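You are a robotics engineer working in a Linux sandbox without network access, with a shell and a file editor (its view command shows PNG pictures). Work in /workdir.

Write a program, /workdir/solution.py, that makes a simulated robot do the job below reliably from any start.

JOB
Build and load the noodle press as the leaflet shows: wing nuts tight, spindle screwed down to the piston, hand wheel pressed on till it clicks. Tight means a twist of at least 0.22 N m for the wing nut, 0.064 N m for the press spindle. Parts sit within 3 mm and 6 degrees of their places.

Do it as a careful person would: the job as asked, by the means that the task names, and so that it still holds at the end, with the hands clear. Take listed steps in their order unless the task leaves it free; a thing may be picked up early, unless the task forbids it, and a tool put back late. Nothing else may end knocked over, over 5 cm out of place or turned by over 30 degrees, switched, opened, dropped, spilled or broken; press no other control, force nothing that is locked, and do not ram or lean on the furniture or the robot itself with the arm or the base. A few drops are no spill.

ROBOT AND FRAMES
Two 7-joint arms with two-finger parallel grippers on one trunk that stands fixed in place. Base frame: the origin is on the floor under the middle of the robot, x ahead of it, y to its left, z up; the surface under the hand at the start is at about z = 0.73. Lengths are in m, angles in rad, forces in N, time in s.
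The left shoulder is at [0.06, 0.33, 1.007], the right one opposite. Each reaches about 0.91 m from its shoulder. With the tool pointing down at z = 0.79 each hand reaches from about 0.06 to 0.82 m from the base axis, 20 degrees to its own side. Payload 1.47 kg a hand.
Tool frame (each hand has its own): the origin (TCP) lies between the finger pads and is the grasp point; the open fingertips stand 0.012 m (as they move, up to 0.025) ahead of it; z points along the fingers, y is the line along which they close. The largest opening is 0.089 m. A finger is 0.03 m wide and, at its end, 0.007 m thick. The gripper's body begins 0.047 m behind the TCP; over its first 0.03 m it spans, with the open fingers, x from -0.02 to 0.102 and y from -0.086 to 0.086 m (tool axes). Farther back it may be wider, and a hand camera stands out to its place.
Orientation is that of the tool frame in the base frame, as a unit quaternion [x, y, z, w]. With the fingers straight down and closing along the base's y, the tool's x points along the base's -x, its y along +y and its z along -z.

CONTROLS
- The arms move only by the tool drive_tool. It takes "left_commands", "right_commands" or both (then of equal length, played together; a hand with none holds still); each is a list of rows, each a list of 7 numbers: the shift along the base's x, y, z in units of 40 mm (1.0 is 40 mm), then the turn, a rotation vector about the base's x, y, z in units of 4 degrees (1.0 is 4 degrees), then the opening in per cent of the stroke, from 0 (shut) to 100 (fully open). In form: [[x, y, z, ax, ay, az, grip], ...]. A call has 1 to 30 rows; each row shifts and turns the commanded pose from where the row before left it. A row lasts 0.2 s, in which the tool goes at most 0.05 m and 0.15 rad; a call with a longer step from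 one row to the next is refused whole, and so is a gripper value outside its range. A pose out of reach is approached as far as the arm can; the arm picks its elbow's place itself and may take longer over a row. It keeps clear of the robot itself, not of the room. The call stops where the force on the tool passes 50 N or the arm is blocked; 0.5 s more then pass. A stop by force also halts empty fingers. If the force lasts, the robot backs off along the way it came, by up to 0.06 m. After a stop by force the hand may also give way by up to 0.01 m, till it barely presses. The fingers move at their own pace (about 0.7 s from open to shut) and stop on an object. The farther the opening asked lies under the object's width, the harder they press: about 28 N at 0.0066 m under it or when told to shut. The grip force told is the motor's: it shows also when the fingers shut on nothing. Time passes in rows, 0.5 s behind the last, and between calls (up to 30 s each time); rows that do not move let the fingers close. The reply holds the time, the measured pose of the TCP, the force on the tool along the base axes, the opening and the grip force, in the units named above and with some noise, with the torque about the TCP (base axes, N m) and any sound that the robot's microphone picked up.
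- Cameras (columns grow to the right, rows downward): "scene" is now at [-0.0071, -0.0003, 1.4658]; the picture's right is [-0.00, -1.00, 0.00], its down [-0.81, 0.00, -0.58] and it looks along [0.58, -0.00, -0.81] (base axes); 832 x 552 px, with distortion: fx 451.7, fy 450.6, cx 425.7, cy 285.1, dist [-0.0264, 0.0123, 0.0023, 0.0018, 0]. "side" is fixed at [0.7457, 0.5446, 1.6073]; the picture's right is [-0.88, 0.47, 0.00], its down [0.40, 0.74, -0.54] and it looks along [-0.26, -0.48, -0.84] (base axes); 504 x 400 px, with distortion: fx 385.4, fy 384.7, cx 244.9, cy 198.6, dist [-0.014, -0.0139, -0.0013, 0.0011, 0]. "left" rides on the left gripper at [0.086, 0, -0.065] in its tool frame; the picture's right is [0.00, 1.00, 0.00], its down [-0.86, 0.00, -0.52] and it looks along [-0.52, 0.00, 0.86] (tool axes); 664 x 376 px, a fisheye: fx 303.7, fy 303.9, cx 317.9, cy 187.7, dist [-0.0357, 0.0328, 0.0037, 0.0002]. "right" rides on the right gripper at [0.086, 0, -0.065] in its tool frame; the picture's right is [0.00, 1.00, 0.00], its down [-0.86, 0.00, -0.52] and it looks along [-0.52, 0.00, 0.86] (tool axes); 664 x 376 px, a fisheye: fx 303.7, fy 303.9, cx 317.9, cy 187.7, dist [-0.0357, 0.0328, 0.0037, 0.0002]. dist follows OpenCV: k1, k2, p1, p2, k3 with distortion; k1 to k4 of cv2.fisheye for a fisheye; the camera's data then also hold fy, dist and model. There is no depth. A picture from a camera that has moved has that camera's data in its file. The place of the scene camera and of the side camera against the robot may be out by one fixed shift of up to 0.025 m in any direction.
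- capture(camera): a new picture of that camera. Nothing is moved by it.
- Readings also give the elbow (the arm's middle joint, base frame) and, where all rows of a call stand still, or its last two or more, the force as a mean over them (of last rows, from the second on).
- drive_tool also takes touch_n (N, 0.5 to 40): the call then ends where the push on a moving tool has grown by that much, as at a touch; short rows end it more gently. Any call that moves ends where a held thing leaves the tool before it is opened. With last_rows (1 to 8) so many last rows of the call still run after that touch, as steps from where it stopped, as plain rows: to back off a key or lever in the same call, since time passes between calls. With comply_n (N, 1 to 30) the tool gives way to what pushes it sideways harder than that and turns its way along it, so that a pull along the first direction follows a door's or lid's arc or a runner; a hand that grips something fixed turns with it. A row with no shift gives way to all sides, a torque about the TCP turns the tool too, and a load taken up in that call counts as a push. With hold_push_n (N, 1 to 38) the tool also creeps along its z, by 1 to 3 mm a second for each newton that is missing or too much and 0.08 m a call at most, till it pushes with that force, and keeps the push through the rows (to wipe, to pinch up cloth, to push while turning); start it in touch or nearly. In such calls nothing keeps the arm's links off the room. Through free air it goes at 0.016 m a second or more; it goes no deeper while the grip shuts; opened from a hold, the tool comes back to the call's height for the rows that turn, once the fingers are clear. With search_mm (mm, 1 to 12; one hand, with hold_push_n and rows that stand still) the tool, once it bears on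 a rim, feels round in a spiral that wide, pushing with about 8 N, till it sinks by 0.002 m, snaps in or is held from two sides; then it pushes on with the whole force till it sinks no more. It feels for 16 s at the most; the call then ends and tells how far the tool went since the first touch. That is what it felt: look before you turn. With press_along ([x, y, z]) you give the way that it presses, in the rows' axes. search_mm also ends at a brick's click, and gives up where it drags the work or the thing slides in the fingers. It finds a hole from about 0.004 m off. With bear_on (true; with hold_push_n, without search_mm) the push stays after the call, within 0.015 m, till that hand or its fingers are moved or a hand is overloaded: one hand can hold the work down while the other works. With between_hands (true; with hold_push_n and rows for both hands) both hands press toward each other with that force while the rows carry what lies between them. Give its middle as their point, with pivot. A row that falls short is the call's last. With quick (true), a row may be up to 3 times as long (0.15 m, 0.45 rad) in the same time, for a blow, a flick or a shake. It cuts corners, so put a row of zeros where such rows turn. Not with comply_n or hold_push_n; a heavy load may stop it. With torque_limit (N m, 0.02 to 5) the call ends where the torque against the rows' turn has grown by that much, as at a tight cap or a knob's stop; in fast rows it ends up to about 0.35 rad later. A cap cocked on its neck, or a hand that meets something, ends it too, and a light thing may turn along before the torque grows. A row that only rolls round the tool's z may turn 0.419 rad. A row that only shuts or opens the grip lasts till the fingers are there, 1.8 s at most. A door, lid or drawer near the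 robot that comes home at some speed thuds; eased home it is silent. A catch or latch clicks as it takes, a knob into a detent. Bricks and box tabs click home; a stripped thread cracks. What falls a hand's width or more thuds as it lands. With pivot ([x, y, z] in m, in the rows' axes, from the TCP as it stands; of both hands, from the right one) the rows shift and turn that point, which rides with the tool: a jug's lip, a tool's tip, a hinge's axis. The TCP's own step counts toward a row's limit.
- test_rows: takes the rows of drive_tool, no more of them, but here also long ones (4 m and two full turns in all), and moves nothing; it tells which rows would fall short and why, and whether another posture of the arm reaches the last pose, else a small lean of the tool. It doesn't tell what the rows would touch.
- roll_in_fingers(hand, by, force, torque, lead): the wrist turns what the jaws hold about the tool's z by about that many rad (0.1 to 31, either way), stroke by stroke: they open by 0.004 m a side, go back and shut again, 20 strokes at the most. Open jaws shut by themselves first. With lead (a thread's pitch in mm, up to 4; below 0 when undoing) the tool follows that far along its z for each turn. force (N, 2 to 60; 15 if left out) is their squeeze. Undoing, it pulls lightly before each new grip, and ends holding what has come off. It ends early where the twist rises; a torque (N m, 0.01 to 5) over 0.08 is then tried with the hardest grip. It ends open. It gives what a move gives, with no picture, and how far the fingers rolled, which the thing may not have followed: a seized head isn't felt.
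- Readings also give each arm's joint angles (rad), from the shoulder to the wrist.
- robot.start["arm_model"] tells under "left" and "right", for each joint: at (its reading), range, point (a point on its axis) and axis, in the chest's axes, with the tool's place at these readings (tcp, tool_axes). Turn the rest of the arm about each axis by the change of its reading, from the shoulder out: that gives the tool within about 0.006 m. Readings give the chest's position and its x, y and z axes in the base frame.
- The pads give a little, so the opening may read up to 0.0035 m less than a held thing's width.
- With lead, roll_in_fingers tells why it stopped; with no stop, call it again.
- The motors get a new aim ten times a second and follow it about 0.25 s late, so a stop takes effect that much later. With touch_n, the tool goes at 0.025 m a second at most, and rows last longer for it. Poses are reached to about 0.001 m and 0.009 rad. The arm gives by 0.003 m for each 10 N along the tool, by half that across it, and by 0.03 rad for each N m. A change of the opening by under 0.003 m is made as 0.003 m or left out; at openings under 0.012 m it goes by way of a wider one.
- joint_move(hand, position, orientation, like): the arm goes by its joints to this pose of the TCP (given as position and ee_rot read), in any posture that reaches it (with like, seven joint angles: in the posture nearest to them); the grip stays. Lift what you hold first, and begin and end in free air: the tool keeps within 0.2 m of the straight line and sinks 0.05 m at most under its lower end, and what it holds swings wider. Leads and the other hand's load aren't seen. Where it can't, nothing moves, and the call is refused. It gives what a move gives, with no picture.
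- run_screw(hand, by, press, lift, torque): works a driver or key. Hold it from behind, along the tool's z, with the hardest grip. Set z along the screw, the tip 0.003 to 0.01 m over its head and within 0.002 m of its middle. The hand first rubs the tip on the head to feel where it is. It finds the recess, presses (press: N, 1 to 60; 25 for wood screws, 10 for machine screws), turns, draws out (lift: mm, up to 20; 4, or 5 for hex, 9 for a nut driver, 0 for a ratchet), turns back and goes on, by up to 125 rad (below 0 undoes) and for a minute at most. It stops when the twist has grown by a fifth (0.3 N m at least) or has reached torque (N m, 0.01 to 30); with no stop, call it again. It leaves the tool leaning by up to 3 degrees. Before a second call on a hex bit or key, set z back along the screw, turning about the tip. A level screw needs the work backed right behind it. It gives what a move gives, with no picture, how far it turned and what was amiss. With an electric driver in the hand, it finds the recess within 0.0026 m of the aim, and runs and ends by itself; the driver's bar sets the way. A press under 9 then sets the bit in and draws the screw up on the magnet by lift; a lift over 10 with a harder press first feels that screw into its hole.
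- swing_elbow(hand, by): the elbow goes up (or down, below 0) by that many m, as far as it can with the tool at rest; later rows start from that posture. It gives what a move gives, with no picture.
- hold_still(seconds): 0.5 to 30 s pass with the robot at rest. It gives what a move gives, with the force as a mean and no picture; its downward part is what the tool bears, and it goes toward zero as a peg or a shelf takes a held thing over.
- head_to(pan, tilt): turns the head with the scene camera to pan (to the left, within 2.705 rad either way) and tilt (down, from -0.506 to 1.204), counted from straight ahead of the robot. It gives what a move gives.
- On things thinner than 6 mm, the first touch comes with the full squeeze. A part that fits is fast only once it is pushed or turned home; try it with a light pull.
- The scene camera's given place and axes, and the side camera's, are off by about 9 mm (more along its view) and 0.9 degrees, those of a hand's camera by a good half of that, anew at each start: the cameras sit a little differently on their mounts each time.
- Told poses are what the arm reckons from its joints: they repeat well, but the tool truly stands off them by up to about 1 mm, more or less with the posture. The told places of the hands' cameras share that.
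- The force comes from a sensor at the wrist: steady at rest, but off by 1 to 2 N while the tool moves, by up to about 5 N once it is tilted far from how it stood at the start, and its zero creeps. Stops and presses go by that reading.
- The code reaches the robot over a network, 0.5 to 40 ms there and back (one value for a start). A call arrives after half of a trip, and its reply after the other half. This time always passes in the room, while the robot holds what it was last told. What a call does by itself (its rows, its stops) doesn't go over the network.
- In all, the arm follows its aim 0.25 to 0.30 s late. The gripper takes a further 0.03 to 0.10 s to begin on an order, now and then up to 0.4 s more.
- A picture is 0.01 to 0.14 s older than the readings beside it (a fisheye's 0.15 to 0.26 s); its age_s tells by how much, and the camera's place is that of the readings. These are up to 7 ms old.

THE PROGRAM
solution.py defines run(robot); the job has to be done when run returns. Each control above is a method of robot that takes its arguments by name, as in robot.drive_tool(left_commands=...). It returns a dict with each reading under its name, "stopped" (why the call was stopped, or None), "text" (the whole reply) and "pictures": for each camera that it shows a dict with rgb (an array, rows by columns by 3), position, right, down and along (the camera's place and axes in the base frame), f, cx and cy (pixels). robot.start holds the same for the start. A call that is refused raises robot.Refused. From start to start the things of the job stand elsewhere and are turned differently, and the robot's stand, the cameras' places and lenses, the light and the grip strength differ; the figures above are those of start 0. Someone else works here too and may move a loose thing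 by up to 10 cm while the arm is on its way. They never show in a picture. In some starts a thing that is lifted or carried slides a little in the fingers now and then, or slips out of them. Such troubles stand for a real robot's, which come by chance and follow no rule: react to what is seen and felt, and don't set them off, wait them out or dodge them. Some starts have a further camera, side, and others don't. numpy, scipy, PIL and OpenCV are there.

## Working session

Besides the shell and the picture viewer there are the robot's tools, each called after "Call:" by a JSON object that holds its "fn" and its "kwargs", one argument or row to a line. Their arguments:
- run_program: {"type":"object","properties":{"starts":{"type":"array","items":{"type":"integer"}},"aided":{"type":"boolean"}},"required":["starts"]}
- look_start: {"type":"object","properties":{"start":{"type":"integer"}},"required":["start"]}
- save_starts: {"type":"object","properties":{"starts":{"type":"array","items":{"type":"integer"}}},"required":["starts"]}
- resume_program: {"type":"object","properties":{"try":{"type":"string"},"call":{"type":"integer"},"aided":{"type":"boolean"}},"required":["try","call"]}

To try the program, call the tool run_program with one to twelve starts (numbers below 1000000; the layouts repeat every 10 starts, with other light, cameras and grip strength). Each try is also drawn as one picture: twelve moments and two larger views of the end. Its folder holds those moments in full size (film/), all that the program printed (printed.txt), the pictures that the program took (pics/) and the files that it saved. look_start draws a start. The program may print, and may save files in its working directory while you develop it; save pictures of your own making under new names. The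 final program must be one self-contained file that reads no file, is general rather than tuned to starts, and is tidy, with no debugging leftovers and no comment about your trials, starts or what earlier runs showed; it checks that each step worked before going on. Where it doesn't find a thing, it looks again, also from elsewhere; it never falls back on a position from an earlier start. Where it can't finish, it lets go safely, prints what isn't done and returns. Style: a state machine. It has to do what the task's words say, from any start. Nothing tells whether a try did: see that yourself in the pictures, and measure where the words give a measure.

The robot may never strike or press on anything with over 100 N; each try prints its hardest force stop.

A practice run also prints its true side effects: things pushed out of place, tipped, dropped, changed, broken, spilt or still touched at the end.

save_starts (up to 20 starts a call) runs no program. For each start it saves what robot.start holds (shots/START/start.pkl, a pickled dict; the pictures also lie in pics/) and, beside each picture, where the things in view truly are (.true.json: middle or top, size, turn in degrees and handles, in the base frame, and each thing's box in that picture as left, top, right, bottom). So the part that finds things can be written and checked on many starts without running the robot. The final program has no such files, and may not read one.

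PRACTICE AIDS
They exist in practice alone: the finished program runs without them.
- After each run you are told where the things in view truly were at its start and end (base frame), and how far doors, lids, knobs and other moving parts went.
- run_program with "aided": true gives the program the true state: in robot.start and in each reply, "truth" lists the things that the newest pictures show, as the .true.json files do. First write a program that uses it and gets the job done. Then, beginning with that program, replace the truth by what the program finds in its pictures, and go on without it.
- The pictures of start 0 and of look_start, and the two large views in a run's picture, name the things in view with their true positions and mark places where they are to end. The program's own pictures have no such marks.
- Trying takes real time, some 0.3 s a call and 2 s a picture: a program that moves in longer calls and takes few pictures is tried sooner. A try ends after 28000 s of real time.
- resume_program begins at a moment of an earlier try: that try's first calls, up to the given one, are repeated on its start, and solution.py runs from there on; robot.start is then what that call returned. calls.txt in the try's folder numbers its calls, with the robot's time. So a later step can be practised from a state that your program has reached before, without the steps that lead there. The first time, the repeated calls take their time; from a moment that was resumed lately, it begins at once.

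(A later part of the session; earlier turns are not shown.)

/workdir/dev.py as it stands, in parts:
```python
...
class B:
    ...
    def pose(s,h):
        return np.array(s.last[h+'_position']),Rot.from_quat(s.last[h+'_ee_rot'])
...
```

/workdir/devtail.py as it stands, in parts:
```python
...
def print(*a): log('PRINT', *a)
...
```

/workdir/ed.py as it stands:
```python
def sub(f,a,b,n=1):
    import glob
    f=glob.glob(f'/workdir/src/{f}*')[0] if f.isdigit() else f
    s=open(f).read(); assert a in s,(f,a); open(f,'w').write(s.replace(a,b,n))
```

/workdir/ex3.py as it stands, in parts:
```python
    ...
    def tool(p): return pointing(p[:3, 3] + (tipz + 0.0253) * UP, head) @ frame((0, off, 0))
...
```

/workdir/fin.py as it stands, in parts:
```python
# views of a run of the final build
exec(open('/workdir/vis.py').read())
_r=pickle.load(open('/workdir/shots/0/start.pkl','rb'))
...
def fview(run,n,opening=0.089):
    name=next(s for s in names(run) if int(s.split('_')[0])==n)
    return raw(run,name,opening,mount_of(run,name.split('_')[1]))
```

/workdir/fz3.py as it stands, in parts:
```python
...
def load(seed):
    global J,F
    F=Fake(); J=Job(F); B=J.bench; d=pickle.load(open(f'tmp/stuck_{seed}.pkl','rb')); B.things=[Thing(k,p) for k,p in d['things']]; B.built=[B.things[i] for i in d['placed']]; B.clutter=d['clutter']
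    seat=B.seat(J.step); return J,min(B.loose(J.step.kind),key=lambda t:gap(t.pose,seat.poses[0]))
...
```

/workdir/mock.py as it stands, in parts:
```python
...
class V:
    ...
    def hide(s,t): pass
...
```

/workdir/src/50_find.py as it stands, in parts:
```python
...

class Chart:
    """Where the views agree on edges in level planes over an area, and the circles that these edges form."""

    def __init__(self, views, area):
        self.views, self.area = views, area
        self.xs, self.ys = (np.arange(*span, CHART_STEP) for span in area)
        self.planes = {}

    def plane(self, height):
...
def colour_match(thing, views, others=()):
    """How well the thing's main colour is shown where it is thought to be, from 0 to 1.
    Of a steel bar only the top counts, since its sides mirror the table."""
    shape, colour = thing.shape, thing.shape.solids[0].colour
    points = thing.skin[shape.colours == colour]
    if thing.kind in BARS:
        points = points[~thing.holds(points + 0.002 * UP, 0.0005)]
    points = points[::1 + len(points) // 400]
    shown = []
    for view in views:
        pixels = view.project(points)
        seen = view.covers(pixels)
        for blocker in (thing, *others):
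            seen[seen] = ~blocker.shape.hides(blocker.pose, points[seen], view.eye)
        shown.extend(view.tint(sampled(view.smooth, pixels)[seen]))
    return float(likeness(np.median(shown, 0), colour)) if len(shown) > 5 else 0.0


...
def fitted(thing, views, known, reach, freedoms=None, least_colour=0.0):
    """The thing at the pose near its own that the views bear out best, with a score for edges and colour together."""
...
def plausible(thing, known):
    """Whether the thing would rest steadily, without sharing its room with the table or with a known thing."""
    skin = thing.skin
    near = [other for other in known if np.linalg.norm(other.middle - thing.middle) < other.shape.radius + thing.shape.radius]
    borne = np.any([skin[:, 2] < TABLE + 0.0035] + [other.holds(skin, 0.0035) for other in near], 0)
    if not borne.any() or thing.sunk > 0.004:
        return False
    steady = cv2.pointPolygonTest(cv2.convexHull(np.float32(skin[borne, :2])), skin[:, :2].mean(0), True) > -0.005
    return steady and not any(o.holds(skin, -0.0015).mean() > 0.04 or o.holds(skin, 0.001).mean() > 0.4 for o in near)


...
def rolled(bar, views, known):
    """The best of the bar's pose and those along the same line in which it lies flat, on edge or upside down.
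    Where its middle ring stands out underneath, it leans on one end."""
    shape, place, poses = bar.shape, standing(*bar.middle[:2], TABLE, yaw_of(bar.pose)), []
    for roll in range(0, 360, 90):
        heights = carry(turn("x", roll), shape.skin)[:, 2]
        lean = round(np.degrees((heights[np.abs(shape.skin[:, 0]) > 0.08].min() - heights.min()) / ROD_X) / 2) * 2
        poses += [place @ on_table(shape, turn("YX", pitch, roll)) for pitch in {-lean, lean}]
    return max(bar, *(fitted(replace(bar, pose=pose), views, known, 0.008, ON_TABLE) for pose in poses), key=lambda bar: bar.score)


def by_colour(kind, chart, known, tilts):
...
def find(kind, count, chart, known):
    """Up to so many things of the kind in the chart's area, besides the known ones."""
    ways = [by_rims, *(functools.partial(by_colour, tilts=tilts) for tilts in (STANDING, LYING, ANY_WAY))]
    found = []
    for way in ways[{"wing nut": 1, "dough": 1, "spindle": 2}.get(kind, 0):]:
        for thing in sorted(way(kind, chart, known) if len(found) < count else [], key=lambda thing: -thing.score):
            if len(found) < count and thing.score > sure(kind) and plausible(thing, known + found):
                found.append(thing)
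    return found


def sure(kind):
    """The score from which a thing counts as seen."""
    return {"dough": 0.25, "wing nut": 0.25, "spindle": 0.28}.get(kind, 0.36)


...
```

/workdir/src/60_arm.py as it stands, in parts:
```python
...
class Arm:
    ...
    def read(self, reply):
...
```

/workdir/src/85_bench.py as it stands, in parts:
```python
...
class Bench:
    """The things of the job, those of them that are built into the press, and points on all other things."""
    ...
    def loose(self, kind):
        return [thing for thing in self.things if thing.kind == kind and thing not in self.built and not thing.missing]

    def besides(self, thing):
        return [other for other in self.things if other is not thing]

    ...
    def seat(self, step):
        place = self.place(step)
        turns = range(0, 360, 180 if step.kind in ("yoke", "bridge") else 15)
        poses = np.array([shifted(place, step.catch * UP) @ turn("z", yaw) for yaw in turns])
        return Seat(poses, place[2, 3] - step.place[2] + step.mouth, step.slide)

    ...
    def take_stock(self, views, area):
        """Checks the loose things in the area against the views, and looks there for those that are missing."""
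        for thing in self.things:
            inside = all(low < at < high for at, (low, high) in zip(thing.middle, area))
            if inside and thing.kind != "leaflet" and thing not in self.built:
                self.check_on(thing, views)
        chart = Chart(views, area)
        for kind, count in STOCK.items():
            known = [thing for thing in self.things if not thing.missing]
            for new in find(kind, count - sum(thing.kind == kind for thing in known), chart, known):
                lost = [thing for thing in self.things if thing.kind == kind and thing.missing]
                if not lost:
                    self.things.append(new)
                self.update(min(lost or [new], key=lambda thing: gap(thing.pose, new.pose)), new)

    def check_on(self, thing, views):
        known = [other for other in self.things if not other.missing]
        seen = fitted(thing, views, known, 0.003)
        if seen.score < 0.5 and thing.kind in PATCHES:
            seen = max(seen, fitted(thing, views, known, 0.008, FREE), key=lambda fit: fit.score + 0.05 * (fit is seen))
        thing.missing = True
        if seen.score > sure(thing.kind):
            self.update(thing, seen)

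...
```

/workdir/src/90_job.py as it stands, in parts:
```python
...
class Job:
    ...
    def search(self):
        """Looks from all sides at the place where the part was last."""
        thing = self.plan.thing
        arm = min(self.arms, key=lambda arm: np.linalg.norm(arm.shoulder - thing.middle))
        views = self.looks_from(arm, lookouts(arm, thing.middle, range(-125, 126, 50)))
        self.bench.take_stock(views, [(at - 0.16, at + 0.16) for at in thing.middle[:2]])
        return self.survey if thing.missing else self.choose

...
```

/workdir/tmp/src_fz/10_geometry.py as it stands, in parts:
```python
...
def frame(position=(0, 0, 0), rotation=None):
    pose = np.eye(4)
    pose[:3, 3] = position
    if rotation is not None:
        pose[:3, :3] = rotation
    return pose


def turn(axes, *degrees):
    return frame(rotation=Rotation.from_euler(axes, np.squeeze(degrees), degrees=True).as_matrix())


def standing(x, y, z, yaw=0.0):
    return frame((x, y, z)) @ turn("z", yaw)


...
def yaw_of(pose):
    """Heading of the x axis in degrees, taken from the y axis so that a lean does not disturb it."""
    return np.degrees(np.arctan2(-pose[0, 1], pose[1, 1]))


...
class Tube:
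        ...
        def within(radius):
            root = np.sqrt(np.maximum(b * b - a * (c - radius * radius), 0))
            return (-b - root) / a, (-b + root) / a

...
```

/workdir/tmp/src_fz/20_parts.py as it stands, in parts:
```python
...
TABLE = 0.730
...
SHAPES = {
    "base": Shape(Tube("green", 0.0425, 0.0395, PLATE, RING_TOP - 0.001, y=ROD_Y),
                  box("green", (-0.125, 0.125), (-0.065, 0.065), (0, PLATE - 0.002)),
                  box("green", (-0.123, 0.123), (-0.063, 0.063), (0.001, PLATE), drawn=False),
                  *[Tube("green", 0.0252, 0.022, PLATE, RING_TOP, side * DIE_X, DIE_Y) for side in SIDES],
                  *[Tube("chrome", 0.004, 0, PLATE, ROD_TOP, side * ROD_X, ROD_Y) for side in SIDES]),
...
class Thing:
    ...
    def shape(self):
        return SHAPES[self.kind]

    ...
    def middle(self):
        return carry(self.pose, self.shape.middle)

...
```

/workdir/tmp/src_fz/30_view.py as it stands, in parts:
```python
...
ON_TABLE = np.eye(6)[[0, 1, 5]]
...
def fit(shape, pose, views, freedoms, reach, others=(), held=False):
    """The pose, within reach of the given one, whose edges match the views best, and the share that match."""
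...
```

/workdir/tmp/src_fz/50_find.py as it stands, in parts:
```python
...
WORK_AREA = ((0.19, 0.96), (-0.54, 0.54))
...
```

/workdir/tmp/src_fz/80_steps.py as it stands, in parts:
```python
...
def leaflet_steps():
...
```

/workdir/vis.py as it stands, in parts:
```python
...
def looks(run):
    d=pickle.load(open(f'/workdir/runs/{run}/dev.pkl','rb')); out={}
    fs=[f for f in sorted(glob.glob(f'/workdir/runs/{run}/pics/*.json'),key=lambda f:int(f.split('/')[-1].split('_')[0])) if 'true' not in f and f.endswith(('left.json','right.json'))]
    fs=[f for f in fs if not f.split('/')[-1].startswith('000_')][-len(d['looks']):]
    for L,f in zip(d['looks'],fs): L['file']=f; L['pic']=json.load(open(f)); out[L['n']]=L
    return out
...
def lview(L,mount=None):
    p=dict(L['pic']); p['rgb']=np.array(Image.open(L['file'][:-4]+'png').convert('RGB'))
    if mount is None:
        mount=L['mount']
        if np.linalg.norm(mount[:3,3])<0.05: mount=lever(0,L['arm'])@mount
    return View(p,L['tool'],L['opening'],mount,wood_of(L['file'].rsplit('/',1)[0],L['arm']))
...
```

```bash
cd /workdir && cat > /tmp/e1.py <<'EOF'
from ed import sub
sub('50', '''    shape, place, poses = bar.shape, standing(*bar.middle[:2], TABLE, yaw_of(bar.pose)), []
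''', '''    shape, poses = bar.shape, []
    place = standing(*bar.middle[:2], TABLE, np.degrees(np.arctan2(bar.pose[1, 0], bar.pose[0, 0])))
''')
sub('50', '''    return max(bar, *(fitted(replace(bar, pose=pose), views, known, 0.008, ON_TABLE) for pose in poses), key=lambda bar: bar.score)
''', '''    return max(bar, *(fitted(replace(bar, pose=pose), views, known, 0.008, ON_TABLE) for pose in poses),
               key=lambda other: other.score + 0.01 * (other is bar))
''')
sub('50', '''                found.append(thing)
    return found
''', '''                found.append(rolled(thing, chart.views, known) if kind in BARS else thing)
    return found
''')
sub('50', '''    if not borne.any() or thing.sunk > 0.004:
''', '''    if not (borne.any() and within(WORK_AREA, thing.middle)) or thing.sunk > 0.004:
''')
sub('50', '''class Chart:''', '''def within(area, place):
    return all(low < at < high for at, (low, high) in zip(place, area))


class Chart:''')
sub('85', '''            inside = all(low < at < high for at, (low, high) in zip(thing.middle, area))
            if inside and thing.kind''', '''            if within(area, thing.middle) and thing.kind''')
sub('85', '''        known = [other for other in self.things if not other.missing]
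        seen = fitted(thing, views, known, 0.003)
''', '''        known = [other for other in self.besides(thing) if not other.missing]
        seen = fitted(thing, views, known, 0.003)
''')
sub('85', '''        thing.missing = True
        if seen.score > sure(thing.kind):
''', '''        if thing.kind in BARS:
            seen = rolled(seen, views, known)
        thing.missing = True
        if seen.score > sure(thing.kind):
''')
sub('85', '''    def check_on(self, thing, views):''', '''    def look_in_seat(self, thing, step, views):
        """A part that fell may have dropped into its seat."""
        poses = self.seat(step).poses[:1 if thing.shape.round else None]
        seen = max((fitted(replace(thing, pose=pose), views, self.besides(thing), 0.002) for pose in poses), key=lambda fit: fit.score)
        if seen.score > sure(thing.kind):
            thing.pose = seen.pose

    def check_on(self, thing, views):''')
sub('90', '''        self.bench.take_stock(views, [(at - 0.16, at + 0.16) for at in thing.middle[:2]])
''', '''        area = [(at - 0.16, at + 0.16) for at in thing.middle[:2]]
        if thing.kind == self.step.kind:
            self.bench.look_in_seat(thing, self.step, views)
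        self.bench.take_stock(views, area)
''')
EOF
PYTHONPATH=$PYTHONPATH:/workdir python3 /tmp/e1.py
cat > /tmp/t1.py <<'EOF'
exec(open('/workdir/fin.py').read())
np.set_printoptions(precision=3,suppress=True,linewidth=200)
run='042_start84'
base=Thing('base',standing(0.463,-0.094,TABLE,178)); known=[base]
for first in (586,606,626,645,665):
    vs=[fview(run,n) for n in range(first,first+12,2)]
    ch=Chart(vs,[(0.3,0.62),(-0.08,0.24)])
    t=time.time(); f=find('bridge',1,ch,known)
    print(first,round(time.time()-t,1),[(round(float(b.score),2),b.middle.round(3).tolist(),b.pose[:3,2].round(2).tolist()) for b in f])
    S=SHAPES['bridge']
    print('   ',[round(float(fitted(Thing('bridge',standing(x,y,0.746,-43)@turn('x',a)@frame(-S.middle)),vs,known,0.008,ON_TABLE).score),3) for x,y,a in((0.464,0.081,90),(0.469,0.087,-90))])
EOF
export OMP_NUM_THREADS=1 OPENBLAS_NUM_THREADS=1; python3 /tmp/t1.py &
cat > /tmp/t2.py <<'EOF'
# seat hypothesis: scores with the seat empty (views of searches, carries) and filled (check views)
exec(open('/workdir/vis.py').read())
import collections
steps=leaflet_steps(); out=collections.defaultdict(lambda:([],[]))
for run in sorted(glob.glob('/workdir/runs/029_start*'))[:10]:
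    run=run.split('/')[-1]; Ls=looks(run); snaps=pickle.load(open(f'/workdir/runs/{run}/dev.pkl','rb'))['snaps']
    for a,b in zip(snaps,snaps[1:]):
        if len(a['placed'])>=19: continue
        step=steps[len(a['placed'])]; ns=[n for n in Ls if a['n']<n<=b['n']]
        if not ns: continue
        B=Bench(); B.things=[Thing(k,p) for k,p in a['things']]; B.built=[B.things[i] for i in a['placed']]
        thing=B.loose(step.kind)[0]
        def score(ns):
            vs=[lview(Ls[n]) for n in ns]
            for v,n in zip(vs,ns):
                if Ls[n]['held'] is not None: v.hide(Thing(step.kind,v.tool@Ls[n]['held']))
            poses=B.seat(step).poses[:1 if thing.shape.round else 12]
            return round(float(max(fitted(replace(thing,pose=p),vs,B.besides(thing),0.002).score for p in poses)),2)
        for st in ('carry','search'):
            e=[n for n in ns if Ls[n]['state']==st]
            if e and Ls[e[0]]['kind']==step.kind: out[step.kind][0].append(score(e[-6:] if st=='search' else e[-2:]))
        c=[n for n in ns if Ls[n]['state'] in('check','wipe')]
        if c and not step.catch: out[step.kind][1].append(score(c))
for k,(e,f) in out.items(): print(k,sure(k),'empty',sorted(e)[-4:],'filled',sorted(f))
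EOF
python3 /tmp/t2.py; wait
```

```text
586 8.8 [(0.51, [0.464, 0.081, 0.746], [-0.68, -0.74, -0.0])]
    [0.512, 0.481]
606 8.3 [(0.54, [0.464, 0.081, 0.746], [-0.68, -0.74, 0.0])]
    [0.538, 0.491]
626 7.0 [(0.55, [0.465, 0.081, 0.746], [-0.68, -0.74, 0.0])]
    [0.549, 0.501]
645 7.5 [(0.54, [0.464, 0.081, 0.746], [-0.68, -0.74, 0.0])]
    [0.535, 0.494]
665 7.7 [(0.54, [0.464, 0.081, 0.746], [-0.68, -0.74, 0.0])]
    [0.543, 0.494]
bowl 0.36 empty [0.02, 0.02, 0.03, 0.04] filled [0.44, 0.48, 0.51, 0.57, 0.61, 0.64, 0.7, 0.7, 0.71, 0.72]
copper die 0.36 empty [0.0, 0.0, 0.0, 0.0] filled [0.57, 0.58, 0.59, 0.59, 0.61, 0.61, 0.62, 0.64, 0.64, 0.65]
black die 0.36 empty [0.13, 0.14, 0.15, 0.18] filled [0.4, 0.41, 0.43, 0.44, 0.45, 0.45, 0.45, 0.47, 0.48, 0.5]
sieve 0.36 empty [0.0, 0.0, 0.0, 0.0] filled [0.5, 0.51, 0.56, 0.57, 0.57, 0.59, 0.62, 0.63, 0.68, 0.69]
short pillar 0.36 empty [0.0, 0.0, 0.0, 0.0] filled [0.0, 0.0, 0.25, 0.27, 0.31, 0.38, 0.41, 0.45, 0.5, 0.52, 0.53, 0.56, 0.6, 0.6, 0.6, 0.62, 0.62, 0.62, 0.7, 0.71, 0.71]
yoke 0.36 empty [0.08, 0.08, 0.11, 0.13] filled [0.59, 0.61, 0.62, 0.62, 0.63, 0.63, 0.64, 0.65, 0.65, 0.7]
brass die 0.36 empty [0.04, 0.04, 0.04, 0.05] filled [0.59, 0.6, 0.61, 0.63, 0.63, 0.64, 0.64, 0.65, 0.65, 0.67]
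seal 0.36 empty [0.0, 0.0, 0.0, 0.0] filled [0.0, 0.0, 0.1, 0.14, 0.14, 0.16, 0.17, 0.17, 0.2, 0.21, 0.22]
barrel 0.36 empty [0.2, 0.23, 0.24, 0.25] filled [0.54, 0.58, 0.59, 0.59, 0.61, 0.64, 0.65, 0.65, 0.68, 0.7]
dough 0.25 empty [0.0, 0.0, 0.0, 0.0] filled [0.3, 0.53, 0.62, 0.65, 0.68, 0.7, 0.7, 0.72, 0.74, 0.85]
piston 0.36 empty [0.13, 0.13, 0.14, 0.16] filled [0.41, 0.56, 0.6, 0.61, 0.61, 0.62, 0.63, 0.63, 0.63, 0.7]
long pillar 0.36 empty [0.0, 0.0, 0.0, 0.02] filled [0.0, 0.19, 0.59, 0.6, 0.6, 0.62, 0.62, 0.63, 0.64, 0.65, 0.65, 0.65, 0.66, 0.66, 0.66, 0.67, 0.71, 0.71, 0.73, 0.73, 0.76]
bridge 0.36 empty [0.02, 0.02, 0.05, 0.16] filled [0.0, 0.0, 0.0, 0.0, 0.0, 0.0, 0.0, 0.0, 0.0, 0.0, 0.62, 0.63, 0.64, 0.65, 0.65, 0.67, 0.68, 0.68, 0.7, 0.75]
wing nut 0.25 empty [0.01, 0.01, 0.02, 0.02] filled []
spindle 0.28 empty [0.18, 0.19, 0.41, 0.71] filled []
wheel 0.36 empty [0.01, 0.01, 0.01, 0.02] filled []
```

```bash
cd /workdir && ls && wc -l src/* && grep -n "look_in_seat" -r src/
```

```text
bfit.py
body.py
build.sh
cal0.py
cam.py
cr.py
d.py
dev.py
devtail.py
drop.py
ed.py
ex1.py
ex2.py
ex3.py
ex4.py
fin.py
fuzz.py
fz2.py
fz3.py
fz4.py
fz5.py
fz6.py
fz7.py
ih.py
ins.py
lg.py
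meas0.py
meas1.py
meas2.py
meas3.py
mock.py
mont.py
mv.py
ov.py
pics
pr.py
pr2.py
pr3.py
pr4.py
pre.py
prep.py
qs.py
r1.py
runs
sc.py
sh.sh
shots
solution.py
src
st.py
start0
stuck.py
t1.py
t10.py
t11.py
t12.py
t13.py
t14.py
t15.py
t16.py
t17.py
t18.py
t19.py
t2.py
t20.py
t21.py
t22.py
t23.py
t24.py
t25.py
t26.py
t27.py
t28.py
t29.py
t3.py
t3b.py
t4.py
t5.py
t6.py
t7.py
t8.py
t9.py
tmp
tn.py
tq.py
vis.py
x_drag.py
x_elbow.py
x_push.py
x_seal.py
x_seal2.py
zoom.py
    13 src/00_head.py
   236 src/10_geometry.py
   145 src/20_parts.py
   200 src/30_view.py
    66 src/40_mount.py
   267 src/50_find.py
   194 src/60_arm.py
   379 src/70_plan.py
    60 src/80_steps.py
   153 src/85_bench.py
   521 src/90_job.py
  2234 total
src/90_job.py:157:            self.bench.look_in_seat(thing, self.step, views)
src/85_bench.py:127:    def look_in_seat(self, thing, step, views):
```

```bash
cd /workdir && cat src/85_bench*
```

```text
# ---------------------------------------------------------------- what is known of the table

STOCK = {"base": 1, "stand": 1, "yoke": 1, "bridge": 1, "bowl": 1, "sieve": 1, "brass die": 1, "copper die": 1,
         "black die": 1, "wheel": 1, "seal": 1, "barrel": 1, "long pillar": 2, "short pillar": 2, "piston": 1,
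         "dough": 1, "wing nut": 2, "spindle": 1}
SPINDLE_AT_REST = 80
TILTS = np.array([0, 20, 35, 60, 75, 90])


def upright(thing, z):
    return standing(*thing.middle[:2], z, yaw_of(thing.pose))


def resting(shape, tilt, spin):
    """The pose in which the shape, spun about its own axis and tilted, touches a table under the origin."""
    return on_table(shape, turn("YZ", tilt, spin))


class Bench:
    """The things of the job, those of them that are built into the press, and points on all other things."""

    def __init__(self):
        self.things, self.built, self.clutter = [], [], np.zeros((0, 3))

    def named(self, kind):
        return next((thing for thing in self.built + self.things if thing.kind == kind), None)

    def loose(self, kind):
        return [thing for thing in self.things if thing.kind == kind and thing not in self.built and not thing.missing]

    def besides(self, thing):
        return [other for other in self.things if other is not thing]

    def obstacles(self, without=None):
        return Obstacles(np.vstack([np.zeros((1, 3)), *(other.skin for other in self.besides(without))]))

    def planner(self, thing):
        return Planner(thing, self.besides(thing), self.clutter)

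    def burden(self, thing):
        """A loose part that lies on the thing, or else the thing itself."""
        lifted = thing.skin + 0.012 * UP
        return next((other for kind in PATCHES for other in self.loose(kind)
                     if other is not thing and other.holds(lifted, 0.001).any()), thing)

    def place(self, step):
        """Where the step's part is to stand."""
        base = self.named("base").pose
        spot = carry(self.named(step.receiver).pose, step.place)
        inward = (carry(base, (0, ROD_Y, 0)) - spot) * (0.5, 0.5, 0)
        return standing(*(spot + inward * min(1, step.play / (np.linalg.norm(inward) + 1e-9))), yaw_of(base))

    def seat(self, step):
        place = self.place(step)
        turns = range(0, 360, 180 if step.kind in ("yoke", "bridge") else 15)
        poses = np.array([shifted(place, step.catch * UP) @ turn("z", yaw) for yaw in turns])
        return Seat(poses, place[2, 3] - step.place[2] + step.mouth, step.slide)

    def offset(self, thing, step):
        """How far the thing is from the step's place: to the side, upward, and in tilt."""
        away, tilt = thing.middle - carry(self.place(step), thing.shape.middle), tilt_of(thing.pose)
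        return np.linalg.norm(away[:2]), away[2], min(tilt, 180 - tilt) if thing.kind in REVERSIBLE else tilt

    def free_seats(self, thing, most_tilt):
        """Seats on the bare table, well within the reach of both hands; the most upright and the best first.
        In the last of them the thing lies as it does now."""
        others = self.obstacles(thing).sparse
        spots = grid(spaced(0.33, 0.62, 0.02), spaced(-0.34, 0.34, 0.02), [TABLE])
        free = cKDTree(np.vstack([others.points, self.clutter])[:, :2]).query(spots[:, :2])[0]
        far = np.linalg.norm(np.abs(spots) - SHOULDER * (1, -1, 1), axis=1)
        costs = np.maximum(far - 0.66, 0) + 0.1 * np.linalg.norm(spots - thing.middle, axis=1) - 2 * np.minimum(free, 0.11)
        chosen = []
        for _ in range(6):
            chosen.append(spots[costs.argmin()])
            costs[np.linalg.norm(spots - chosen[-1], axis=1) < 0.07] = np.inf
        tilts = [SPINDLE_AT_REST] if thing.kind == "spindle" else sorted({*TILTS[TILTS <= most_tilt], round(tilt_of(thing.pose))})
        for tilt, spot in itertools.product(tilts, chosen):
            rests = [resting(thing.shape, tilt, spin) for spin in range(0, 360, 90 if tilt else 360)]
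            poses = np.array([standing(*spot, yaw) @ rest for yaw in range(0, 360, 15) for rest in rests])
            poses = poses[others.distances(thing.shape, poses).min(1) > 0.02]
            if len(poses):
                yield Seat(poses, poses[0, 2, 3] + 0.002, 0.014, final=False, on_press=False)

    def doubt_press(self):
        """After a knock the press may stand elsewhere, so it has to be found anew."""
        for base in self.loose("base"):
            base.missing = True

    def move_press(self, pose):
        base = self.named("base")
        change = pose @ np.linalg.inv(base.pose)
        for thing in (base, *self.built):
            thing.pose = change @ thing.pose

    def sight_press(self, views, receiver, known):
        """Measures the base anew, with all that stands on it, and then the part that receives the next one.
        Where the base is not in clear sight, that part alone shows that the press has not moved."""
        base, receiver = self.named("base"), self.named(receiver)
        for reach in (0.002, 0.005):
            seen = tracked(base, views, known, reach)
            base_seen = seen.score > 0.44
            if base_seen:
                self.move_press(seen.pose)
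                break
        if receiver is not base:
            seen = tracked(receiver, views, known, 0.002, SLIDING)
            if base_seen and seen.score > 0.6 * sure(receiver.kind):
                receiver.pose = seen.pose
        if not base_seen and seen.score < 0.6 * sure(receiver.kind):
            self.doubt_press()
            raise Trouble("the press is not where it was")

    def take_stock(self, views, area):
        """Checks the loose things in the area against the views, and looks there for those that are missing."""
        for thing in self.things:
            if within(area, thing.middle) and thing.kind != "leaflet" and thing not in self.built:
                self.check_on(thing, views)
        chart = Chart(views, area)
        for kind, count in STOCK.items():
            known = [thing for thing in self.things if not thing.missing]
            for new in find(kind, count - sum(thing.kind == kind for thing in known), chart, known):
                lost = [thing for thing in self.things if thing.kind == kind and thing.missing]
                if not lost:
                    self.things.append(new)
                self.update(min(lost or [new], key=lambda thing: gap(thing.pose, new.pose)), new)

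    def look_in_seat(self, thing, step, views):
        """A part that fell may have dropped into its seat."""
        poses = self.seat(step).poses[:1 if thing.shape.round else None]
        seen = max((fitted(replace(thing, pose=pose), views, self.besides(thing), 0.002) for pose in poses), key=lambda fit: fit.score)
        if seen.score > sure(thing.kind):
            thing.pose = seen.pose

    def check_on(self, thing, views):
        known = [other for other in self.besides(thing) if not other.missing]
        seen = fitted(thing, views, known, 0.003)
        if seen.score < 0.5 and thing.kind in PATCHES:
            seen = max(seen, fitted(thing, views, known, 0.008, FREE), key=lambda fit: fit.score + 0.05 * (fit is seen))
        if thing.kind in BARS:
            seen = rolled(seen, views, known)
        thing.missing = True
        if seen.score > sure(thing.kind):
            self.update(thing, seen)

    def update(self, thing, seen):
        if thing.kind == "base":
            self.move_press(seen.pose)
        thing.pose, thing.missing = shifted(seen.pose, seen.sunk * UP), False
        for floor in (TABLE, TABLE + PLATE):
            if tilt_of(thing.pose) < 4 and abs(thing.pose[2, 3] - floor) < 0.003:
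                thing.pose = upright(thing, floor)
```

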